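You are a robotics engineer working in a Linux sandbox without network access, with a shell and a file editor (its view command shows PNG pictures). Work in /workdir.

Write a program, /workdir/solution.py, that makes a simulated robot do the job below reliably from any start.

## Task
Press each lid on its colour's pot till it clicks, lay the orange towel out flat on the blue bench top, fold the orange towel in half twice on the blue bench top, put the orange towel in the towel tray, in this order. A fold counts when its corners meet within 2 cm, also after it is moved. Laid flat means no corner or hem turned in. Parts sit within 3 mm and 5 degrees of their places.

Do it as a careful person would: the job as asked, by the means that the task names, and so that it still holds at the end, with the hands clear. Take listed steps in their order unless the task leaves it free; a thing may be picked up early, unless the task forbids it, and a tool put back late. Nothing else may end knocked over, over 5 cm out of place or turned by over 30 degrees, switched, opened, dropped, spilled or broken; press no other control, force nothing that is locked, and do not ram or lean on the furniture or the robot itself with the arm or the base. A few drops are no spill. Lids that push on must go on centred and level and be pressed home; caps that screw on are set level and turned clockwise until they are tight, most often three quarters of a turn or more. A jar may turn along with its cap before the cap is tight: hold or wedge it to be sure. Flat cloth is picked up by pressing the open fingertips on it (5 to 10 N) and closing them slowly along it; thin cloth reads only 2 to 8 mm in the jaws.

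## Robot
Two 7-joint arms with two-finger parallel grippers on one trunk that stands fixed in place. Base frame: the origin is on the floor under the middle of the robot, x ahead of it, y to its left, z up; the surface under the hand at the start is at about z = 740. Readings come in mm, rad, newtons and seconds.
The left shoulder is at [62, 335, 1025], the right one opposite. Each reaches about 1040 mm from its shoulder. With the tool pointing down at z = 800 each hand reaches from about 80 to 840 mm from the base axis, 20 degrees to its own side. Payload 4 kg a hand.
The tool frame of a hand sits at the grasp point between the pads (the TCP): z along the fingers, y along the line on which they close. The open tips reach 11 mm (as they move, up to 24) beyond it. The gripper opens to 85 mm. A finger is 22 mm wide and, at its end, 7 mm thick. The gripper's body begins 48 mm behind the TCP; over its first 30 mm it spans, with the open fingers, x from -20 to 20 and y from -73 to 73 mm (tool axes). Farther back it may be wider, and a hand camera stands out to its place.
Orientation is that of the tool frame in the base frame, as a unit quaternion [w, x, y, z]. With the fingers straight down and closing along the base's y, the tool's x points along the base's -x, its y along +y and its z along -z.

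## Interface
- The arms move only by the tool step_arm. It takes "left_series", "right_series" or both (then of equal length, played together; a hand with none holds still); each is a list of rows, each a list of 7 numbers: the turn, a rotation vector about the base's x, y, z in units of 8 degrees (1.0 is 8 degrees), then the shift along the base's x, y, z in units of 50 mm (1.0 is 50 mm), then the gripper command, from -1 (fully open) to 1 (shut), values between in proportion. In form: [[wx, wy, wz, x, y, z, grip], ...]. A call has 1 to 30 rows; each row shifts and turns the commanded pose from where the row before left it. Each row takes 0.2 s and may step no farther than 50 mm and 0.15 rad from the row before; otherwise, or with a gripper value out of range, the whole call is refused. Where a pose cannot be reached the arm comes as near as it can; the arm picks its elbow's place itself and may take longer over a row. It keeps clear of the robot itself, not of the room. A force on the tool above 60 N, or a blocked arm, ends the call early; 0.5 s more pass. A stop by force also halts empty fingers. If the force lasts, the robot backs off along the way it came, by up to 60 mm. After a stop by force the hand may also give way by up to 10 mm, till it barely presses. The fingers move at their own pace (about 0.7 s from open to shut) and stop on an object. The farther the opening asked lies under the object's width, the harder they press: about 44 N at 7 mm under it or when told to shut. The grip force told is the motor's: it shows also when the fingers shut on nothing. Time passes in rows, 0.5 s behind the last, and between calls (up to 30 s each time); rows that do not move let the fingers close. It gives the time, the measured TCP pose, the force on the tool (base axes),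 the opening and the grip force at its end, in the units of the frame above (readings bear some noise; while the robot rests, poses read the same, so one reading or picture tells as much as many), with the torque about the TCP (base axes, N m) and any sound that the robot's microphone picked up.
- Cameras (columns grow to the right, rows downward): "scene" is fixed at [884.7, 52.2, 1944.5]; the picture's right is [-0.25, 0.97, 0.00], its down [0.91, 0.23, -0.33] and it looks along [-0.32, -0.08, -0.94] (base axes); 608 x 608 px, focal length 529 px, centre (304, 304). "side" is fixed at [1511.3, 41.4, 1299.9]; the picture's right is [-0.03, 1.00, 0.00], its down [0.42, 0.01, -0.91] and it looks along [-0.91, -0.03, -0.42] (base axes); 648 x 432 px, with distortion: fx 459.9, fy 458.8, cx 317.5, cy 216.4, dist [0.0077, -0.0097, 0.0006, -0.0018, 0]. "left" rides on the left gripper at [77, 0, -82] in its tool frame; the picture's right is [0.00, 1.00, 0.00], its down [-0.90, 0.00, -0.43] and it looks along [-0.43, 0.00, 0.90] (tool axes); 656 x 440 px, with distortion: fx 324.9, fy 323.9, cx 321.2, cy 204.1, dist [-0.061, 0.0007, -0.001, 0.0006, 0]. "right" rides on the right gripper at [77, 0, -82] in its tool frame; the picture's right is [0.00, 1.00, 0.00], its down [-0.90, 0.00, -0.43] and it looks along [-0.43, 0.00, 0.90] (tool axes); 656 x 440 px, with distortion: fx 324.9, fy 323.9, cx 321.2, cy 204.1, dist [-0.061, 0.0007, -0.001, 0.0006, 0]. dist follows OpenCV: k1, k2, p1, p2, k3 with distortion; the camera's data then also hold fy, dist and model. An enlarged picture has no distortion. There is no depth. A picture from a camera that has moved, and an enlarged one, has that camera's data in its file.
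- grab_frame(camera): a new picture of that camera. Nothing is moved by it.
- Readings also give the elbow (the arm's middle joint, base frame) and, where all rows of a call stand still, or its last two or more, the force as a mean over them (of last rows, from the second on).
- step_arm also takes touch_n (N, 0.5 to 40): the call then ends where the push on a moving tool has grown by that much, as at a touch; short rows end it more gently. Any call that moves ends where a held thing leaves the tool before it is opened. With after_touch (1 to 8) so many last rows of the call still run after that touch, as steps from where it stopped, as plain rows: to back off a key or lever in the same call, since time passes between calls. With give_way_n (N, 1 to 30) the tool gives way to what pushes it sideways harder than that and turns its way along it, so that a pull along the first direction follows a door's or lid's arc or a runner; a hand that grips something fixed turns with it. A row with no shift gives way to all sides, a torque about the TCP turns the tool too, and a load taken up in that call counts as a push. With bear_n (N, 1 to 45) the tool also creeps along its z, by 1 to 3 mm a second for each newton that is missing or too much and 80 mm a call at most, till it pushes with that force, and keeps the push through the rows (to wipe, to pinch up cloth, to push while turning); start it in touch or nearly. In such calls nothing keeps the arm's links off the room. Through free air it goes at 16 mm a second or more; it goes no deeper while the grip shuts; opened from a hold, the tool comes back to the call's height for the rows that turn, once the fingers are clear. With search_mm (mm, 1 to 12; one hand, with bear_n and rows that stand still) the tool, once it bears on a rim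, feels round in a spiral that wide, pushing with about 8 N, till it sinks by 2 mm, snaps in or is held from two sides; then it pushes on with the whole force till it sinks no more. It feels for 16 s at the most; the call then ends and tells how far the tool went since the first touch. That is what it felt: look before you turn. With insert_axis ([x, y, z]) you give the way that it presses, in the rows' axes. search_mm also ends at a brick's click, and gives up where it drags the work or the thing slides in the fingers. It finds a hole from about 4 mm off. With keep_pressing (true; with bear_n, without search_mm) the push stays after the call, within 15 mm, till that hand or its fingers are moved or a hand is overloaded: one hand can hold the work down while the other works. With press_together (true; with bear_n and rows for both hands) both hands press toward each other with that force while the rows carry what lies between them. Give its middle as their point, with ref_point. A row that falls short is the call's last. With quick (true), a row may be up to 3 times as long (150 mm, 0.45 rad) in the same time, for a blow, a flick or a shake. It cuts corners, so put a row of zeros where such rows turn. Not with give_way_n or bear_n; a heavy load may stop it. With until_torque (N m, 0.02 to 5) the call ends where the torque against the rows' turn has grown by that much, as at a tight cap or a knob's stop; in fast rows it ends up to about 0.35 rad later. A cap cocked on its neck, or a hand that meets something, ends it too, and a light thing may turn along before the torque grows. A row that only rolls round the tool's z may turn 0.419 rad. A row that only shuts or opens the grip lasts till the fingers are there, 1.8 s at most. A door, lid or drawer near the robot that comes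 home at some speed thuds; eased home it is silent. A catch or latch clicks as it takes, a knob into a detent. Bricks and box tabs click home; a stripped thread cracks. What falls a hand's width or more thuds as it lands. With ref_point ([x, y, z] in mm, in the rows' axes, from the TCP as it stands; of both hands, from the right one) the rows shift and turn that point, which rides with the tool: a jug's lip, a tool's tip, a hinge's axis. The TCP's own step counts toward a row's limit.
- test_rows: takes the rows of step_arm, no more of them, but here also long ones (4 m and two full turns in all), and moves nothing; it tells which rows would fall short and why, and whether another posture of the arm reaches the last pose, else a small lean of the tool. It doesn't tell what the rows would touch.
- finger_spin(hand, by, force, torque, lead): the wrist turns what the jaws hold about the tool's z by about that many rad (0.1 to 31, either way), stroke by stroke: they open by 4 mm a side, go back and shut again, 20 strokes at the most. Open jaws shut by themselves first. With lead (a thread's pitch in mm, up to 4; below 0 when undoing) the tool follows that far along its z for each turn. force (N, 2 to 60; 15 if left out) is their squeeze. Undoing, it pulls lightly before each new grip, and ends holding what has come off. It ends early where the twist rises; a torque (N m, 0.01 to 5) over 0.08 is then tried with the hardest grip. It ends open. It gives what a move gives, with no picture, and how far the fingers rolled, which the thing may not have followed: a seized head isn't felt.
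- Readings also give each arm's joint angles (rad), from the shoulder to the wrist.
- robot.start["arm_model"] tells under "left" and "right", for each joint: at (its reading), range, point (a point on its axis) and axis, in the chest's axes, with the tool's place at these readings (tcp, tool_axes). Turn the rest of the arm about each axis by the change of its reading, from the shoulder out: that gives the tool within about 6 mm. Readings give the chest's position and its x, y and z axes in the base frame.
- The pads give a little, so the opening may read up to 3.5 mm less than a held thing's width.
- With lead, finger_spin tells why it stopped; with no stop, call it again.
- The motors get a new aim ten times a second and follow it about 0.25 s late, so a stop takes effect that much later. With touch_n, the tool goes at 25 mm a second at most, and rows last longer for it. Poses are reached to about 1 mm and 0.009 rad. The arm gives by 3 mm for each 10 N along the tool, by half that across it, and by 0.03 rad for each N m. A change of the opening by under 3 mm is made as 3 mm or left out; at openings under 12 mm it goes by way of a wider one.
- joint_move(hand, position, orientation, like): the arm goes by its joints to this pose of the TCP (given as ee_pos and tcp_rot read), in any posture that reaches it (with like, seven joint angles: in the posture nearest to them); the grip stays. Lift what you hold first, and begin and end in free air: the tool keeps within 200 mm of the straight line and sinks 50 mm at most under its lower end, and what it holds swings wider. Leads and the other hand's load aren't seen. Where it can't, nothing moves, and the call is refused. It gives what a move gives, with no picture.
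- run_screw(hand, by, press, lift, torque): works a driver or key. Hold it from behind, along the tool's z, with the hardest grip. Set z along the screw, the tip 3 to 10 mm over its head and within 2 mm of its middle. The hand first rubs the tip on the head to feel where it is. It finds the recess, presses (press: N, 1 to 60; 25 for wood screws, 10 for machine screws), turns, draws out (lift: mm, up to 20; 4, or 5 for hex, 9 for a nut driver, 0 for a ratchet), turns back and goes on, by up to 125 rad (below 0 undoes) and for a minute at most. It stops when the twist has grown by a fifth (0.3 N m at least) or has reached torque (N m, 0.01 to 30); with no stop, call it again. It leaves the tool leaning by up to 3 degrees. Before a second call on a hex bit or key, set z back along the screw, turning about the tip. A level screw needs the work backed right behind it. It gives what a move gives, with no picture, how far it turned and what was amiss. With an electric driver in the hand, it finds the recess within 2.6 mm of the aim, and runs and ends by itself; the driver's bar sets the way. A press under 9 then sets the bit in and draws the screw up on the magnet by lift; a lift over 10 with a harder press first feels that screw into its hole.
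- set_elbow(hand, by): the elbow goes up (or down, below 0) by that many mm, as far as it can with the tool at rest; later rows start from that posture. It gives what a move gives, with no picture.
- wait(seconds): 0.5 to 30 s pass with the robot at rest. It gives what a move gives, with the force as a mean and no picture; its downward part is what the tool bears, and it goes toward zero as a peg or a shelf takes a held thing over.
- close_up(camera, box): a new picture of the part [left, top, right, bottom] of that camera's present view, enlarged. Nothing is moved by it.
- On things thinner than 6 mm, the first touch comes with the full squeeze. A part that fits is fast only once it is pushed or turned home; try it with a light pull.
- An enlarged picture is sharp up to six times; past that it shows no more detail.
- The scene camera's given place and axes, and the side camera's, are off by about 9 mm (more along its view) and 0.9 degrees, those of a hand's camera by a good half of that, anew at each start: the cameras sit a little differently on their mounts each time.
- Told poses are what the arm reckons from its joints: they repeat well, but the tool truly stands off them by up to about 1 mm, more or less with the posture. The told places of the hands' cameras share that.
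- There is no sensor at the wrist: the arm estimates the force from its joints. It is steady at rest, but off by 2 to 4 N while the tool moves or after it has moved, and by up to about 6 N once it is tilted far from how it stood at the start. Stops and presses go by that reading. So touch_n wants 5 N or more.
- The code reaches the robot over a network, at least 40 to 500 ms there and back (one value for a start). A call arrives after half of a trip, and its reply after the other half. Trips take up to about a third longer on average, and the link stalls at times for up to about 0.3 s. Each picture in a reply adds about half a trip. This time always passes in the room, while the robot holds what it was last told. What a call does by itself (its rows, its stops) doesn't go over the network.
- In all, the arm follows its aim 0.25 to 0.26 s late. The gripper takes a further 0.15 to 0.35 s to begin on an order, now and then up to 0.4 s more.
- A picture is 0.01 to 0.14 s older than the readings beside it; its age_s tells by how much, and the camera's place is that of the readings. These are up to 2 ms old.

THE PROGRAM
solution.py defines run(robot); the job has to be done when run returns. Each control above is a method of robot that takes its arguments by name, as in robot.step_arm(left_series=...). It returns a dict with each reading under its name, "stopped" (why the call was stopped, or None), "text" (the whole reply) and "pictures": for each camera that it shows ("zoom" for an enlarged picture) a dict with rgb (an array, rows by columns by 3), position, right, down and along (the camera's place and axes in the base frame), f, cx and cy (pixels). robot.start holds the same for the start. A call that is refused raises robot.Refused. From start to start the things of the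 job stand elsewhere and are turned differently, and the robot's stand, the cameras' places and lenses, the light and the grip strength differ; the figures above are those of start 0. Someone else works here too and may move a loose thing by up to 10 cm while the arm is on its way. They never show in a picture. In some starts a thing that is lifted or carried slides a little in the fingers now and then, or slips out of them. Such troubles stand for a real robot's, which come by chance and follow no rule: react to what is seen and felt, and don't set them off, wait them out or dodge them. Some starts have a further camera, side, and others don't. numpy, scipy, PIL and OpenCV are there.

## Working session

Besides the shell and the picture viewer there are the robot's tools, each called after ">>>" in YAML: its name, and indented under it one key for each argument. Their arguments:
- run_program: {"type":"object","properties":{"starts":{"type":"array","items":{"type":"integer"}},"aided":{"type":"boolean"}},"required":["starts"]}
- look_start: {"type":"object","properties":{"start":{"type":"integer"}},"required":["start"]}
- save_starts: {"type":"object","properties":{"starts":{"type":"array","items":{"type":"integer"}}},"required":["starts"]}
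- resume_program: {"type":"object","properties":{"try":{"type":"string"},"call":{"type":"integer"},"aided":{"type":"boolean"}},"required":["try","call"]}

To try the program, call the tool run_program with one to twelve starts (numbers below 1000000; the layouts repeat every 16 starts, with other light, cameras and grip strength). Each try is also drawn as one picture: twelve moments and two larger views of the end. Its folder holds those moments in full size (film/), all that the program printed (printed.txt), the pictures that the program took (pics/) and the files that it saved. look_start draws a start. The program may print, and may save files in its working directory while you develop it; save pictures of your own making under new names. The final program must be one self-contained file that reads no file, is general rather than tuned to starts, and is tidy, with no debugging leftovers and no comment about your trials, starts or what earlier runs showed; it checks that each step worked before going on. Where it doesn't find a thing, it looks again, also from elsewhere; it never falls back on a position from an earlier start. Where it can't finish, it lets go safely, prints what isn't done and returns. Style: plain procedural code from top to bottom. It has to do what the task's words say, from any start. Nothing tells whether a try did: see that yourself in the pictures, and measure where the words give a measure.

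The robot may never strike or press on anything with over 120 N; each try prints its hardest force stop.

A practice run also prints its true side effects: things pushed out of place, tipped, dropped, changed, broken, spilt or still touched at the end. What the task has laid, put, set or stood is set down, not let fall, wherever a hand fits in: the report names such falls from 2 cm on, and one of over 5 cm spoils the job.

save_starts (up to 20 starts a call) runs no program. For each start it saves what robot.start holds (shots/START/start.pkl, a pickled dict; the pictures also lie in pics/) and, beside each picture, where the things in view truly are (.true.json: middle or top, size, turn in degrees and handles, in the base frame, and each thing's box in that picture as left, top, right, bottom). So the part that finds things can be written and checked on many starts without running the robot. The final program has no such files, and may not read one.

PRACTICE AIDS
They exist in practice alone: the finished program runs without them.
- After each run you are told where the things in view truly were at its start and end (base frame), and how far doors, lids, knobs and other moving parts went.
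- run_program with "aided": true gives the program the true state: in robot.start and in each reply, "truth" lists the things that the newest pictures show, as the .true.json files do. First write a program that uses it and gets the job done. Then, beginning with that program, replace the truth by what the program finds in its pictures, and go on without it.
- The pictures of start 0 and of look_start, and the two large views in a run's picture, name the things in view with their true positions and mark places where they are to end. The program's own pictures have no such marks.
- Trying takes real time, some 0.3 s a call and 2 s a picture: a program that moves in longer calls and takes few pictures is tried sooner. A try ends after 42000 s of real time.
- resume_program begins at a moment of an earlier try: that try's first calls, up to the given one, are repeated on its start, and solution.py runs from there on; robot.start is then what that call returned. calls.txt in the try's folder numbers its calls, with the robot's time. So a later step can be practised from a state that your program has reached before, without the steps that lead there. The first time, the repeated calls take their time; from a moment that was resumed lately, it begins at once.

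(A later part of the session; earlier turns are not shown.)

```bash
cd /workdir && ls && ls src dev && wc -l src/*.py && cat src/10_motion.py
```

```text
build.py
dev
pics
runs
shots
solution.py
src
src_old1
start0
v
dev:
__pycache__
brief.py
calib.pkl
calib.py
calib2.py
common.py
crop.py
dry.py
exp1.py
exp2.py
exp3.py
exp4.py
exp5.py
exp6.py
exp7.py
exp8.py
exp9.py
layouts.py
lib.py
lidstat.py
mounts.pkl
ov.py
pinches.py
pstat.py
reach.py
shapetest.py
sheet.py
show.py
story.py
tracer.py
traytest.py
tri.py
viz.py
zoom.py

src:
10_motion.py
20_seeing.py
30_lids.py
35_bench.py
40_towelsight.py
50_handling.py
60_spread.py
70_fold.py
90_run.py
  216 src/10_motion.py
   76 src/20_seeing.py
  239 src/30_lids.py
  110 src/35_bench.py
  179 src/40_towelsight.py
  241 src/50_handling.py
  202 src/60_spread.py
  117 src/70_fold.py
   25 src/90_run.py
 1405 total
"""Caps the four paint pots, then spreads the towel, folds it twice and lays it in the tray.

Lengths are in mm and angles in degrees, in the base frame. A pose of a hand is an array of seven:
the place of its TCP (3), the lean of its fingers toward x and y (2), its yaw and its opening.
"""
import cv2
import numpy as np
from scipy.optimize import least_squares
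from scipy.spatial.transform import Rotation

HANDS = ("left", "right")
SIDE = {"left": 1, "right": -1}
OTHER = {"left": "right", "right": "left"}
SHOULDER = {"left": np.array([62.0, 335.0, 1025.0]), "right": np.array([62.0, -335.0, 1025.0])}
UPPER_ARM, FOREARM, HAND_LENGTH = 421.0, 314.0, 310.0
FINGERS_DOWN = np.diag([-1.0, 1.0, -1.0])
CAMERA_PLACE = np.array([77.0, 0.0, -82.0])
SIGHT_LINE = np.array([-0.391, 0.0, 0.921])   # through a hand camera's picture, a little above its middle
UP = np.array([0.0, 0.0, 1.0])
BENCH = 740.0
OPEN = 85.0

state = {}   # the robot, its latest reply, and what has been found out about the room
aim = {}     # the pose that each hand was last brought to
mount = {}   # how each hand camera sits off its told place: a shift and a turn in tool axes


class Trouble(Exception):
    """The job cannot go on."""


# ---------------------------------------------------------------- geometry

def length(vector):
    return float(np.linalg.norm(vector))


def unit(vector):
    return np.asarray(vector, float) / max(length(vector), 1e-9)


def heading(angle):
    return np.array([np.cos(np.radians(angle)), np.sin(np.radians(angle))])


def left_of(direction):
    return np.array([-direction[1], direction[0]])


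def angle_of(vector):
    return float(np.degrees(np.arctan2(vector[1], vector[0])))


def wrap(angle, period=360):
    return (angle + period / 2) % period - period / 2


def bearing(hand, place):
    """The direction from the hand's shoulder to a place."""
    return angle_of(np.asarray(place)[:2] - SHOULDER[hand][:2])


def pose(place, z, yaw, opening, lean=(0, 0)):
    return np.array([place[0], place[1], z, lean[0], lean[1], yaw, opening], float)


def shifted(old, shift=(0, 0, 0), opening=None):
    new = old.copy()
    new[:len(shift)] += shift
    if opening is not None:
        new[6] = opening
    return new


def tool_axes(at):
    lean = Rotation.from_rotvec([at[4], -at[3], 0], degrees=True)
    return (lean * Rotation.from_euler("z", at[5], degrees=True)).as_matrix() @ FINGERS_DOWN


def tip_reach(opening):
    """How far the fingertips stand beyond the TCP."""
    return np.sqrt(57.15 ** 2 - (opening / 2 - 6) ** 2) - 32.85


def within_reach(hand, at):
    """Whether the arm gets there with its elbow up, neither stretched out nor too bent at the wrist."""
    fingers = tool_axes(at)[:, 2]
    wrist = at[:3] - HAND_LENGTH * fingers - SHOULDER[hand]
    far = length(wrist)
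    if not 260 < far < 712:
        return False
    bend = np.arccos((FOREARM ** 2 + far ** 2 - UPPER_ARM ** 2) / (2 * FOREARM * far))
    rise = np.arctan2(wrist[2], length(wrist[:2])) - bend
    forearm = np.append(unit(wrist[:2]) * np.cos(rise), np.sin(rise))
    return forearm @ fingers > np.cos(np.radians(103))


def leant_out(hand, at):
    """The pose with its fingers leant away from the shoulder, or toward it, as far as reaching it takes."""
    outward = heading(bearing(hand, at))
    for lean in sorted(range(-30, 80, 2), key=abs):
        new = shifted(at, [0, 0, 0, *(lean * outward)])
        if within_reach(hand, new):
            return new
    return at


# ---------------------------------------------------------------- motion

def reading(hand, name):
    return np.array(state["reply"][hand + "_" + name], float)


def measured_axes(hand):
    return Rotation.from_quat(np.roll(reading(hand, "tcp_rot"), -1)).as_matrix()


def adopt_measured_pose(hand):
    axes = measured_axes(hand)
    lean = unit(axes[:2, 2]) * np.degrees(np.arccos(np.clip(-axes[2, 2], -1, 1)))
    upright = Rotation.from_rotvec([-lean[1], lean[0], 0], degrees=True).as_matrix() @ axes
    yaw = aim[hand][5] + wrap(angle_of(-upright[:, 0]) - aim[hand][5])
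    aim[hand] = np.array([*reading(hand, "ee_pos"), *lean, yaw, aim[hand][6]])


def row_between(old, new):
    turn = Rotation.from_matrix(tool_axes(new) @ tool_axes(old).T).as_rotvec(degrees=True)
    grip = np.clip(1 - 2 * new[6] / OPEN, -1, 1)
    return [float(value) for value in (*(turn / 8), *((new[:3] - old[:3]) / 50), grip)]


def move(*legs, step=45.0, **options):
    """Moves through the legs and tells whether the end was reached.

    A leg is a dict of poses by hand. It may also set its own "step" a row, or its least number of "rows".
    """
    hands = [hand for hand in HANDS if any(hand in leg for leg in legs)]
    track = [{hand: aim[hand] for hand in hands}]
    for leg in legs:
        start = track[-1]
        change = {hand: leg.get(hand, start[hand]) - start[hand] for hand in hands}
        rows = max(max(length(way[:3]) / leg.get("step", step), (length(way[3:5]) + abs(way[5])) / 8)
                   for way in change.values())
        rows = max(leg.get("rows", 1), int(np.ceil(rows - 1e-6)))
        for row in range(1, rows + 1):
            track.append({hand: shifted(start[hand], way[:6] * row / rows, start[hand][6] + way[6])
                          for hand, way in change.items()})
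    state["told"] = ""
    for first in range(0, len(track) - 1, 30):
        part = track[first:first + 31]
        series = {hand + "_series": [row_between(old[hand], new[hand]) for old, new in zip(part, part[1:])]
                  for hand in hands}
        state["reply"] = state["robot"].step_arm(**series, **options)
        state["told"] += state["reply"]["text"]
        aim.update(part[-1])
        cut_short = bool(state["reply"]["stopped"]) or "out of reach" in state["reply"]["text"]
        if cut_short:
            break
    for hand in hands:
        adopt_measured_pose(hand)
    return not cut_short


def set_opening(hands, opening):
    move({hand: shifted(aim[hand], opening=opening) for hand in hands})


def swing_to(hand, at):
    """Goes to a pose in free air by the joints, which also brings the elbow up."""
    posture = [-np.radians(bearing(hand, at)), 0.45, 0.0, 1.5, 0.0, 1.2, 0.0]
    orientation = np.roll(Rotation.from_matrix(tool_axes(at)).as_quat(), 1)
    try:
        state["reply"] = state["robot"].joint_move(
            hand=hand, position=at[:3].tolist(), orientation=orientation.tolist(), like=posture)
    except state["robot"].Refused:
        return False
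    aim[hand] = shifted(at, opening=aim[hand][6])
    adopt_measured_pose(hand)
    return length(aim[hand][:3] - at[:3]) < 10


def travel(hand, to, height=870.0):
    """Takes an empty hand to a pose, crossing the bench at a safe height."""
    def raised(at):
        return leant_out(hand, shifted(at, [0, 0, max(0.0, height - at[2])]))

    legs = [{hand: raised(aim[hand])}] if aim[hand][2] < height - 1 else []
    legs += [{hand: raised(to)}] if to[2] < height - 1 else []
    if move(*legs, {hand: to}):
        return True
    move({hand: shifted(aim[hand], [0, 0, max(0.0, 930 - aim[hand][2])])})
    above = raised(shifted(to, [0, 0, max(0.0, 930 - to[2])]))
    return swing_to(hand, above) and move({hand: to})


def rest_pose(hand):
    place = SHOULDER[hand][:2] + [330, SIDE[hand] * 220]
    return pose(place, 1000, bearing(hand, place) + 180, OPEN)


def park(hand):
    if length(aim[hand][:3] - rest_pose(hand)[:3]) > 30:
        travel(hand, rest_pose(hand))


def take_over(robot):
    """Starts both arms off from their resting places with the elbows up."""
    state.clear()
    state.update(robot=robot, reply=robot.start, told="", twist={})
    for hand in HANDS:
        aim[hand] = pose((0, 0), 0, 180, OPEN)
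        mount[hand] = np.zeros(6)
        adopt_measured_pose(hand)
    for hand in HANDS:
        if not swing_to(hand, rest_pose(hand)):
            park(hand)
```

```bash
cd /workdir && cat src/20_seeing.py src/30_lids.py
```

```text
# ---------------------------------------------------------------- seeing

def view_pose(hand, target, distance, turn=0.0):
    """The pose whose camera looks at a point from that distance, as steeply as the arm's reach lets it."""
    outward = bearing(hand, target)
    for extra in range(0, 60, 3):
        lean = 23 * heading(outward + turn) + extra * heading(outward)
        at = pose((0, 0), 0, outward + 180 + turn, OPEN, lean)
        at[:3] = target - tool_axes(at) @ (CAMERA_PLACE + distance * SIGHT_LINE)
        if within_reach(hand, at):
            break
    return at


def snap(hand):
    """A picture from the hand's camera, with the camera's place and axes put right."""
    move({hand: aim[hand]})
    picture = state["robot"].grab_frame(camera=hand)["pictures"][hand]
    tool = measured_axes(hand)
    told_axes = np.column_stack([picture["right"], picture["down"], picture["along"]])
    smooth = cv2.GaussianBlur(picture["rgb"], (0, 0), 0.8).astype(np.float32) / 255
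    return {
        "hand": hand, "tool": tool, "rgb": smooth, "hsv": cv2.cvtColor(smooth, cv2.COLOR_RGB2HSV),
        "place": np.array(picture["position"]) + tool @ mount[hand][:3],
        "axes": Rotation.from_rotvec(tool @ mount[hand][3:]).as_matrix() @ told_axes,
        "lens": np.array([[picture["f"], 0, picture["cx"]],
                          [0, picture.get("fy", picture["f"]), picture["cy"]], [0, 0, 1]], float),
        "distortion": np.array(picture.get("dist", np.zeros(5)), float)}


def look(hand, place, z, distance, turn=0.0):
    travel(hand, view_pose(hand, np.array([place[0], place[1], z]), distance, turn))
    return snap(hand)


def on_level(view, pixels, z):
    """Where the rays through these pixels meet the level z."""
    flat = cv2.undistortPoints(np.reshape(pixels, (-1, 1, 2)).astype(float), view["lens"], view["distortion"])
    rays = np.column_stack([flat[:, 0], np.ones(len(flat))]) @ view["axes"].T
    return view["place"][:2] + rays[:, :2] * (z - view["place"][2]) / np.minimum(rays[:, 2:], -0.05)


def to_pixels(view, points):
    local = (np.reshape(points, (-1, 3)) - view["place"]) @ view["axes"]
    flat = local[:, :2] / np.maximum(local[:, 2:], 1.0)
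    square = np.minimum((flat ** 2).sum(1, keepdims=True), 3.0)
    k1, k2, p1, p2, k3 = view["distortion"]
    bent = flat * (1 + square * (k1 + square * (k2 + square * k3)) + 2 * flat @ [[p2], [p1]]) + square * [p2, p1]
    return bent * np.diag(view["lens"])[:2] + view["lens"][:2, 2]


def sample(view, image, points):
    """The values of an image of this view at some points of the room."""
    columns, rows = np.round(to_pixels(view, points)).astype(int).T
    return image[rows.clip(0, image.shape[0] - 1), columns.clip(0, image.shape[1] - 1)]


def outlines(mask, least_area):
    found = cv2.findContours(mask.astype(np.uint8), cv2.RETR_EXTERNAL, cv2.CHAIN_APPROX_NONE)[0]
    return [outline[:, 0] for outline in found if cv2.contourArea(outline) > least_area]


def tinted(hsv, hue, spread, least_saturation):
    return (np.abs(wrap(hsv[..., 0] - hue)) < spread) & (hsv[..., 1] > least_saturation) & (hsv[..., 2] > 0.1)


def fit_circle(points):
    """Centre, radius and scatter of the circle through some points."""
    middle = points.mean(0)
    offsets = points - middle
    terms = np.column_stack([2 * offsets, np.ones(len(points))])
    centre = middle + np.linalg.lstsq(terms, (offsets ** 2).sum(1), rcond=None)[0][:2]
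    radii = np.linalg.norm(points - centre, axis=1)
    return centre, radii.mean(), radii.std()


# ---------------------------------------------------------------- pots and lids

PAINTS = {"red": (1, 10, 0.42), "yellow": (50, 12, 0.55), "green": (110, 30, 0.35), "purple": (270, 28, 0.35)}
POT_TOP, PAINT_RADIUS = BENCH + 46, 17.9
LID_MIDDLE, LID_RADIUS = BENCH + 6, 24.5
POT_SIDE_SPOTS = [(480, -420), (720, -420), (420, -620), (650, -620), (450, -220), (720, -220)]


def discs(view, colour, z, radius, tolerance):
    """Centres of the round patches of a colour that would have about that radius at the level z."""
    mask = tinted(view["hsv"], *PAINTS[colour]).astype(np.uint8)
    centres = []
    for outline in outlines(cv2.morphologyEx(mask, cv2.MORPH_OPEN, np.ones((3, 3))), 120):
        centre, size, scatter = fit_circle(on_level(view, outline, z))
        if abs(size / radius - 1) < tolerance and scatter < 0.055 * radius:
            centres.append(centre)
    return centres


def colour_at(view, colour, place, z):
    """Whether a lid's colour shows all round a place, as it does when the lid lies there."""
    ring = [np.append(place + 17 * heading(angle), z) for angle in range(0, 360, 30)]
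    return sample(view, tinted(view["hsv"], *PAINTS[colour][:2], 0.2), ring).mean() > 0.8


def nearest(places, to, within):
    close = [place for place in places if length(place - to) < within]
    return min(close, key=lambda place: length(place - to)) if close else None


def note_lids(view):
    """Remembers the lids that lie on the bench in this view; gives those seen."""
    seen = {}
    for colour in PAINTS:
        for centre in discs(view, colour, LID_MIDDLE, LID_RADIUS + 0.7, 0.09):
            if all(length(centre - pot) > 45 for pot in state["pots"].values()):
                seen[colour] = centre
    state["lids"].update(seen)
    return seen


def find_pots():
    pots = state["pots"]
    for turn in (0, 70, -70):
        for spot in POT_SIDE_SPOTS:
            view = look("right", spot, POT_TOP, 420, turn)
            for colour in PAINTS:
                for centre in discs(view, colour, POT_TOP, PAINT_RADIUS, 0.13):
                    pots.setdefault(colour, centre)
            if len(pots) == len(PAINTS):
                return
    raise Trouble("not all pots were found")


def calibrate(hand, viewpoints):
    """Finds how a hand's camera sits on its mount by looking at the open pots from several sides.

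    The right hand also measures where the pots stand; the left one takes their places as given.
    """
    colours = list(PAINTS)
    pots = np.array([state["pots"][colour] for colour in colours])
    sightings = []
    for count, (offset, distance, turn) in enumerate(viewpoints, 1):
        view = look(hand, pots.mean(0) + offset, POT_TOP, distance, turn)
        for index, colour in enumerate(colours):
            centre = nearest(discs(view, colour, POT_TOP, PAINT_RADIUS, 0.15), pots[index], 35)
            if centre is not None:
                sightings.append((index, view, np.append(centre, POT_TOP) - view["place"]))
        if count >= 5 and len(sightings) >= 16:
            break
    if len(sightings) < 6:
        raise Trouble(f"the {hand} camera does not see the pots")

    def misfit(guess):
        misses = [guess[:3] / 20, guess[3:6] * 40, guess[6:] * (0.001 if hand == "right" else 10)]
        for index, view, ray in sightings:
            place = view["place"] + view["tool"] @ guess[:3]
            ray = Rotation.from_rotvec(view["tool"] @ guess[3:6]).apply(ray)
            hit = place + ray * (POT_TOP - place[2]) / ray[2]
            misses.append(hit[:2] - pots[index] - guess[6:].reshape(-1, 2)[index])
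        return np.concatenate(misses)

    best = least_squares(misfit, np.zeros(6 + pots.size), x_scale="jac", loss="soft_l1").x
    note('calib', hand, len(sightings), np.round(best[:3], 1), np.round(np.degrees(best[3:6]), 2), 'rms', misfit(best)[14:].std().round(2), np.round(pots + best[6:].reshape(-1, 2), 1).tolist())  #dev
    mount[hand] = best[:6]
    state["pots"] = dict(zip(colours, pots + best[6:].reshape(-1, 2)))


def survey():
    state.update(pots={}, lids={})
    find_pots()
    calibrate("right", [((0, -70), 190, -90), ((0, 40), 260, -80), ((0, 0), 380, 0), ((0, -40), 230, 90),
                        ((0, 70), 190, 80), ((70, 0), 220, 40), ((-70, 0), 220, -40)])
    for spot in POT_SIDE_SPOTS[:2]:
        note_lids(look("right", spot, BENCH, 430))
    park("right")
    move({"right": shifted(aim["right"], [-100, -60, 0])})
    calibrate("left", [((0, 0), 330, 0), ((0, 20), 230, -50), ((0, 0), 280, 60), ((-40, 30), 200, 10),
                       ((60, 30), 260, -20), ((0, 60), 300, 30), ((-60, 0), 320, -60)])
    park("left")


def find_lid(colour):
    """Looks round until the lid is seen on the bench: where it lay last, then all over this side."""
    spots = [state["lids"].pop(colour)] if colour in state["lids"] else []
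    for turn in (0, 70, -70):
        for spot in spots + POT_SIDE_SPOTS:
            if colour in note_lids(look("right", spot, BENCH, 430, turn)):
                return
    raise Trouble(f"the {colour} lid was not found")


def lid_grip(colour):
    """The pose that takes a lid by its rim with the most room for the fingers.

    A far lid is reached by leaning about the closing line, which keeps it level between the pads.
    """
    lid = state["lids"][colour]
    pots = np.array(list(state["pots"].values()))
    middle, along = pots.mean(0), np.linalg.svd(pots - pots.mean(0))[2][0]
    rack = [(middle + along * way, 32, 42) for way in np.arange(-140, 141, 20)]
    others = [(place, LID_RADIUS, 42) for name, place in state["lids"].items() if name != colour]
    obstacles = rack + others + [(pot, LID_RADIUS + 8, 68) for pot in pots]
    choices = []
    for turn in range(-90, 91, 10):
        yaw = bearing("right", lid) + 180 + turn
        closing, across = heading(yaw + 90), heading(yaw + 180)
        room = min(length(np.maximum(np.abs([(place - lid) @ closing, (place - lid) @ across]) - [span, 11], 0))
                   - radius for place, radius, span in obstacles)
        for lean in range(0, 46, 3):
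            at = pose(lid, BENCH + 2.5 + 11 * np.sin(np.radians(lean)), yaw, 64, lean * across)
            at[:3] -= tool_axes(at)[:, 2] * tip_reach(2 * LID_RADIUS)
            if within_reach("right", at) and within_reach("right", shifted(at, [0, 0, 90])):
                choices.append((min(room, 15) - 0.3 * lean - 0.02 * abs(turn), at))
                break
    if not choices:
        raise Trouble(f"the {colour} lid is out of reach")
    return max(choices, key=lambda choice: choice[0])[1]


def holds_lid():
    return abs(reading("right", "gripper_width") - 2 * LID_RADIUS + 1) < 4


def pick_lid(colour):
    """Takes a lid off the bench; gives the pose it was taken in, or None."""
    if colour not in state["lids"]:
        find_lid(colour)
    for _ in range(4):
        expected = state["lids"][colour]
        travel("right", shifted(lid_grip(colour), [0, 0, 90], OPEN))
        if colour not in note_lids(snap("right")):
            if not any(colour in note_lids(look("right", expected, BENCH, 240, turn)) for turn in (60, -60)):
                find_lid(colour)
        if length(state["lids"][colour] - expected) > 15:
            continue
        grip = lid_grip(colour)
        note('lid', colour, np.round(state['lids'][colour], 1), np.round(grip, 1))  #dev
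        travel("right", shifted(grip, [0, 0, 24]), height=grip[2] + 70)
        if colour_at(snap("right"), colour, state["lids"][colour], BENCH + 12):
            break
    else:
        return None
    move({"right": grip}, step=5, touch_n=7)
    if reading("right", "ee_pos")[2] < grip[2] + 4:
        set_opening(["right"], 0)
        if holds_lid():
            return grip
        set_opening(["right"], grip[6])
    move({"right": shifted(aim["right"], [0, 0, 90])})
    return None


def heard_click():
    return any("heard" in line and ("snap" in line or "click" in line) for line in state["told"].splitlines())


def press_down(most, stroke):
    """Pushes down in short strokes till there is a click or that many newtons; tells whether it clicked."""
    for _ in range(8):
        if heard_click() or reading("right", "ft_force")[2] > most:
            break
        if not move({"right": shifted(aim["right"], [0, 0, -stroke])}, step=stroke / 2):
            break
    return heard_click()


def set_lid_on(colour, grip):
    """Carries the held lid to its pot and seats it; gives None if it was lost, else whether it clicked."""
    lid, pot = state["lids"].pop(colour), state["pots"][colour]
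    turn = wrap(bearing("right", pot) - bearing("right", lid))
    spin = Rotation.from_euler("z", turn, degrees=True).as_matrix()[:2, :2]
    seat = pose(pot + spin @ (grip[:2] - lid), grip[2] + POT_TOP - BENCH, grip[5] + turn, 0, spin @ grip[3:5])
    lifted = shifted(aim["right"], [0, 0, POT_TOP - BENCH + 12])
    aside = shifted(seat, [*(45 * heading(seat[5])), 14])
    clicked = None
    if move({"right": lifted}, {"right": aside}, step=30) and holds_lid():
        seen = nearest(discs(snap("right"), colour, POT_TOP, PAINT_RADIUS, 0.1), pot, 120)
        note('pot', colour, np.round(pot, 1), seen)  #dev
        if seen is not None and length(seen - pot) > 3:
            seat = shifted(seat, seen - pot)
            state["pots"][colour] = seen
        if move({"right": shifted(seat, [0, 0, 12])}, {"right": shifted(seat, [0, 0, 3])}, step=15) and holds_lid():
            move({"right": shifted(seat, [0, 0, -12])}, step=2, touch_n=6)
            clicked = press_down(9, 2.5)
    set_opening(["right"], grip[6])
    move({"right": shifted(aim["right"], [0, 0, 45])})
    return clicked


def press_lid_home(colour):
    """Presses the middle of a seated lid with the shut fingertips; tells whether it clicked."""
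    pot = state["pots"][colour]
    on_top = pose(pot, POT_TOP + 5 + tip_reach(0), bearing("right", pot) + 180, 0)
    if not travel("right", shifted(on_top, [0, 0, 30]), height=on_top[2] + 30):
        return False
    set_opening(["right"], 0)
    move({"right": shifted(on_top, [0, 0, 8])}, step=15)
    move({"right": shifted(on_top, [0, 0, -3])}, step=3, touch_n=6)
    clicked = press_down(44, 3.5)
    move({"right": shifted(on_top, [0, 0, 60])})
    return clicked


def cap_pot(colour):
    for _ in range(5):
        grip = pick_lid(colour)
        clicked = None if grip is None else set_lid_on(colour, grip)
        if clicked is not None and (clicked or press_lid_home(colour)):
            return
    raise Trouble(f"the {colour} lid did not click onto its pot")


def cap_pots():
    for colour in PAINTS:
        cap_pot(colour)
    park("right")
```

```bash
cd /workdir && cat src/35_bench.py src/40_towelsight.py
```

```text
# ---------------------------------------------------------------- the free strip of bench

TRAY_RIM, TRAY_HALF = BENCH + 35, np.array([150.0, 120.0])
RACK_HALF = np.array([152.0, 30.0])
PLAN_ORIGIN, PLAN_SHAPE = np.array([150, -650]), (900, 1400)


def disc_kernel(radius):
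    return cv2.getStructuringElement(cv2.MORPH_ELLIPSE, (2 * radius + 1, 2 * radius + 1))


def look_down(hand, place, distance):
    """A view from straight above a place, its long side along x and the fingers out of the way."""
    park(OTHER[hand])
    target = place + [0, SIDE[hand] * distance / 10]
    return look(hand, target, BENCH, distance, -SIDE[hand] * 90 - bearing(hand, target))


def redrawn(view, z):
    """The level z of a view as seen from above at 1 mm a cell, rows along x and columns along y."""
    rows, columns = (size // 5 for size in PLAN_SHAPE)
    cells = np.stack(np.mgrid[:rows, :columns], -1) * 5 + 2 + PLAN_ORIGIN
    pixels = to_pixels(view, np.dstack([cells, np.full((rows, columns), z)])).reshape(rows, columns, 2)
    return cv2.remap(view["rgb"], cv2.resize(pixels.astype(np.float32), PLAN_SHAPE[::-1]), None, cv2.INTER_LINEAR)


def largest_outline(mask, least_area):
    """The places round the largest patch of a redrawn view."""
    return max(outlines(mask, least_area), key=cv2.contourArea, default=np.zeros((0, 2)))[:, ::-1] + 1.0 * PLAN_ORIGIN


def box_round(points):
    """Centre, long axis (pointing ahead) and sizes of the smallest rectangle round some points."""
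    centre, sizes, angle = cv2.minAreaRect(points.astype(np.float32))
    return np.array(centre), heading(wrap(angle + 90 * (sizes[0] < sizes[1]), 180)), np.sort(sizes)[::-1]


def tones(rgb):
    """How much bluer and how much lighter than the bench each cell is."""
    red, green, blue = np.moveaxis(np.log(rgb + 0.02), -1, 0)
    lit = rgb.max(-1) > 0.2
    bench = lit & (np.abs(blue - red - np.percentile((blue - red)[lit], 75)) < 0.08)
    return blue - red - np.median((blue - red)[bench]), green - np.median(green[bench])


def find_tray(spots):
    """Looks down on these spots till it has the white tray squarely below the camera."""
    for distance in (520, 440):
        for spot in spots:
            for _ in range(3):
                blueness, lightness = tones(redrawn(look_down("left", spot, distance), TRAY_RIM))
                white = (np.abs(blueness + 0.39) < 0.31) & (lightness > np.maximum(-0.05, 0.2 + blueness))
                outline = largest_outline(cv2.morphologyEx(white.astype(np.uint8), cv2.MORPH_OPEN, disc_kernel(1)), 15000)
                if len(outline) == 0:
                    break
                centre, along, sizes = box_round(outline)
                note('tray', np.round(centre), round(angle_of(along)), np.round(sizes))  #dev
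                if length(centre - spot) < 100 and np.abs(sizes - 2 * TRAY_HALF).max() < 14:
                    state["tray"] = (centre, along, TRAY_HALF)
                    return
                spot = centre
    raise Trouble("the tray was not found")


def find_near_edge():
    """Where the blue of the bench begins, coming from the robot."""
    for back in (60, 140, 0):
        spot = np.array([state["rack"][0][0] - back, state["middle"]])
        blueness, lightness = tones(redrawn(look_down("left", spot, 480), BENCH))
        column = int(spot[1] - PLAN_ORIGIN[1])
        blue = ((np.abs(blueness) < 0.14) & (lightness > -0.5))[:, column - 150:column + 50].mean(1) > 0.6
        first = np.argmax(np.convolve(blue, np.ones(12), "valid") == 12)
        if 0 < first < state["rack"][0][0] - RACK_HALF[0] - PLAN_ORIGIN[0] + 10:
            return float(PLAN_ORIGIN[0] + first)
    raise Trouble("the bench's edge was not found")


def tray_spots():
    return [state["rack"][0] + offset for offset in ((70, 660), (70, 900), (300, 660), (70, 420), (300, 900))]


def find_free_strip():
    """Finds the strip between the pots' rack and the tray, and the bench's near edge."""
    pots = np.array(list(state["pots"].values()))
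    state["rack"] = (pots.mean(0), np.linalg.svd(pots - pots.mean(0))[2][0], RACK_HALF)
    find_tray(tray_spots())
    bounds = [centre[1] + way * (half @ np.abs(along[::-1]))
              for (centre, along, half), way in ((state["rack"], 1), (state["tray"], -1))]
    state["middle"] = np.mean(bounds)
    state["near"] = find_near_edge()
    note('strip', state['near'], np.round(bounds))  #dev


def strip_place(depth, aside=0.0):
    """A place on the free strip, that far in from the near edge."""
    return np.array([state["near"] + depth, state["middle"] + aside])


def outside(box, place):
    """How far a place is outside the rack or the tray; below 0 inside."""
    centre, along, half_sizes = state[box]
    beyond = np.abs([(place - centre) @ along, (place - centre) @ left_of(along)]) - half_sizes
    return length(np.maximum(beyond, 0)) + min(beyond.max(), 0)


def room_at(place):
    """How far a place is from the rack, the tray's walls and the near edge."""
    return min(place[0] - state["near"] + 12, outside("rack", place), abs(outside("tray", place) + 3) - 3)


# ---------------------------------------------------------------- seeing the towel

TOWEL_LENGTH, TOWEL_WIDTH = 426.0, 294.0


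def plan_of(view, z=BENCH + 2):
    """Where a view shows orange, where cloth (stripes included) and where bare ground, and the towel's outline."""
    rgb = redrawn(view, z)
    hsv = cv2.cvtColor(rgb, cv2.COLOR_RGB2HSV)
    orange = tinted(hsv, 19, 10, 0.45)
    if orange.any():
        hue, saturation = np.median(hsv[orange][:, :2], axis=0)
        orange = tinted(hsv, hue, 7, max(0.45, 0.68 * saturation))
    orange = cv2.morphologyEx(orange.astype(np.uint8), cv2.MORPH_OPEN, disc_kernel(2))
    cloth = cv2.morphologyEx(orange, cv2.MORPH_CLOSE, disc_kernel(9))
    cloth = cv2.morphologyEx(cloth, cv2.MORPH_OPEN, disc_kernel(3))
    return {"orange": orange, "cloth": cloth, "bare": (cloth == 0) & (hsv[..., 2] > 0.25),
            "rgb": rgb,  #dev
            "outline": largest_outline(cloth, 2500)}


def share(plan, layer, places):
    """The part of some places at which a layer of the plan is set."""
    rows, columns = np.round(np.reshape(places, (-1, 2)) - PLAN_ORIGIN).astype(int).T
    return plan[layer][rows.clip(0, PLAN_SHAPE[0] - 1), columns.clip(0, PLAN_SHAPE[1] - 1)].mean()


def patch(origin, first, first_steps, second, second_steps):
    return [origin + a * first + b * second for a in first_steps for b in second_steps]


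def evenly_spaced(outline):
    closed = np.vstack([outline, outline[:1]])
    closed[1:-1] = (closed[:-2] + closed[1:-1] + closed[2:]) / 3
    run = np.append(0, np.cumsum(np.linalg.norm(np.diff(closed, axis=0), axis=1)))
    return np.column_stack([np.interp(np.arange(0, run[-1]), run, closed[:, axis]) for axis in (0, 1)])


def fit_line(points):
    """A point on the line, its direction from the first point to the last, and the scatter about it."""
    middle = points.mean(0)
    along, across = np.linalg.svd(points - middle, full_matrices=False)[2]
    return middle, along * np.sign(along @ (points[-1] - points[0])), np.std(points @ across)


def crossing(start, first, end, second):
    """Where the line from `start` along `first` meets that from `end` along `second`."""
    return start + first * np.linalg.solve(np.column_stack([first, -second]), end - start)[0]


def stripe_mismatch(plan, start, hem, side):
    """Near 0 where the cloth is plain along that hem and then shows one stripe running with it."""
    profile = np.array([share(plan, "orange", patch(start, hem, range(7, 45, 2), side, [way])) for way in range(60)])
    stripe = 18 + np.argmin(profile[18:56])
    return profile[stripe] + 1 - profile[5:stripe - 10].mean()


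def corners_of(plan):
    """The points that stick out of the towel's outline, those most like a corner of its own first.

    Each has its tip, the directions of its hem and side, and a flaw: under 1 for a corner that is square,
    has straight edges, lies clear on the bench and shows the first stripe along its hem.
    """
    if len(plan["outline"]) == 0:
        return []
    points = evenly_spaced(plan["outline"])
    before, after = np.roll(points, 28, 0), np.roll(points, -28, 0)
    bulge = np.linalg.norm(points - (before + after) / 2, axis=1)
    corners = []
    for index in np.argsort(-bulge):
        if bulge[index] < 9:
            break
        nearby = np.take(bulge, range(index - 20, index + 21), mode="wrap")
        if bulge[index] < nearby.max() or not share(plan, "cloth", (before[index] + after[index]) / 2):
            continue
        (start, first, wobble), (end, second, waver) = (
            fit_line(np.take(points, index + way * np.arange(7, 52), 0, mode="wrap")) for way in (1, -1))
        skew = abs(np.degrees(np.arccos(np.clip(first @ second, -1, 1))) - 90)
        tip = points[index]
        if skew < 40:
            tip = crossing(start, first, end, second)
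        mismatch, hem, side = min(((stripe_mismatch(plan, tip, hem, side), hem, side)
                                   for hem, side in ((first, second), (second, first))), key=lambda fit: fit[0])
        around = patch(tip, hem, range(0, 41, 8), side, [-8]) + patch(tip, side, range(0, 41, 8), hem, [-8])
        flaws = [skew / 20, max(wobble, waver) / 2.2, length(tip - points[index]) / 9, mismatch / 0.5,
                 (1 - share(plan, "bare", around)) / 0.4, 1.5 * (tip[0] < state["near"] + 6)]
        corners.append({"tip": tip if length(tip - points[index]) < 9 else points[index], "hem": hem, "side": side,
                        "inward": unit(hem + side), "flaw": max(flaws), "woven": max(flaws) < 1.3})
        corners[-1]['flaws'] = np.round(flaws, 2)  #dev
    return sorted(corners, key=lambda corner: corner["flaw"])


def hem_end(plan, corner):
    """Follows a hem from its corner along the outline; gives its other end, or None if too little of it is bare."""
    points = evenly_spaced(plan["outline"])
    start = np.argmin(np.linalg.norm(points - corner["tip"], axis=1))
    track = max((np.take(points, start + way * np.arange(350), 0, mode="wrap") for way in (1, -1)),
                key=lambda track: (track[40] - track[0]) @ corner["hem"])
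    for end in range(60, 330):
        back = unit(track[end - 55] - track[end])
        if unit(track[end] - track[end + 12]) @ back < np.cos(np.radians(40)):
            break
    sense = np.sign(left_of(corner["hem"]) @ corner["side"])
    stretches = [(track[way], unit(track[way + 50] - track[way])) for way in range(20, end - 80, 20)]
    striped = [stripe_mismatch(plan, place, hem, sense * left_of(hem)) < 0.5 for place, hem in stretches]
    tip, side = track[end + 4], -sense * left_of(back)
    if not 215 < length(tip - corner["tip"]) < TOWEL_WIDTH + 14 or np.mean(striped) < 0.8:
        return None
    return {"tip": tip, "hem": back, "side": side, "inward": unit(back + side), "flaw": 2.0, "woven": True}


def bare_hems(plan):
    """The hems that lie open to the hands, the best first, each as its clean corner and its other end."""
    corners = corners_of(plan)
    hems = []
    for corner in corners:
        end = hem_end(plan, corner) if corner["flaw"] < 1.2 else None
        if end:
            match = [other for other in corners if length(other["tip"] - end["tip"]) < 16 and other["flaw"] < 1]
            hems.append((corner, match[0] if match and match[0]["hem"] @ end["hem"] > 0.8 else end))
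    return sorted(hems, key=lambda hem: 20 * (hem[0]["flaw"] + hem[1]["flaw"]) - length(hem[0]["tip"] - hem[1]["tip"]))


def shape_of(plan):
    """The four-sided figure that the towel's edges make.

    It has a centre, a long axis, sizes and corners; `gaps` tells how far the cloth stays short of each corner,
    `ends` how much the lengths of facing edges differ, and `stray` how crooked the worst edge is.
    """
    points = evenly_spaced(plan["outline"])
    centre, along, sizes = box_round(points)
    edges = []
    for outward, half in zip((along, left_of(along), -along, -left_of(along)), np.tile(sizes / 2, 2)):
        ahead, aside = (points - centre) @ outward, (points - centre) @ left_of(outward)
        on_edge = (ahead > half / 2) & (np.abs(aside) < 0.7 * (sizes.sum() / 2 - half))
        edges.append(fit_line(points[on_edge][np.argsort(aside[on_edge])]))
    corners = np.array([crossing(*edge[:2], *following[:2]) for edge, following in zip(edges, edges[1:] + edges[:1])])
    lengths = np.linalg.norm(corners - np.roll(corners, -1, 0), axis=1).reshape(2, 2)
    shape = {"centre": corners.mean(0), "along": unit(corners[0] - corners[1] + corners[3] - corners[2]),
             "sizes": lengths.mean(0), "ends": np.ptp(lengths, axis=0), "corners": corners,
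             "gaps": np.linalg.norm(points - corners[:, None], axis=2).min(1), "stray": max(edge[2] for edge in edges)}
    note('shape', np.round(shape['centre']), round(angle_of(shape['along'])), *[np.round(shape[k], 1) for k in ('sizes', 'ends', 'gaps', 'stray')])  #dev
    return shape


def on_stripe(plan, place, across):
    """The place moved along `across` onto the middle of the stripe beside it."""
    ways = np.arange(-20, 21)
    pale = [1.001 - share(plan, "orange", patch(place, across, [way], left_of(across), range(-10, 11, 2)))
            for way in ways]
    return place + across * np.average(ways, weights=pale)


def undisturbed(plan, hands):
    """Whether these hands' cameras see the towel where the plan has it."""
    roomy = {"cloth": cv2.dilate(plan["cloth"], disc_kernel(12))}
    seen = [plan_of(snap(hand), BENCH + 4)["outline"] for hand in hands]
    note('undisturbed', [round(share(roomy, 'cloth', o), 3) if len(o) else None for o in seen])  #dev
    return all(len(outline) and share(roomy, "cloth", outline) > 0.95 for outline in seen)


def overview(distance=520.0, expected=None):
    """A plan of the whole towel, wherever it lies."""
    spots = [strip_place(*spot) for spot in ((230, 0), (230, 200), (230, -200), (430, 0), (230, 400), (230, -400))]
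    for spot in spots if expected is None else [expected] + spots:
        for _ in range(3):
            plan = plan_of(look_down("left" if spot[1] > -120 else "right", spot, distance))
            if len(plan["outline"]) == 0:
                break
            seen = (plan["outline"].min(0) + plan["outline"].max(0)) / 2
            if abs(seen[1] - spot[1]) < 35 and abs(seen[0] - spot[0]) < 120:
                break
            spot = seen
        if len(plan["outline"]):
            report('overview')  #dev
            return plan
    raise Trouble("the towel was not found")
```

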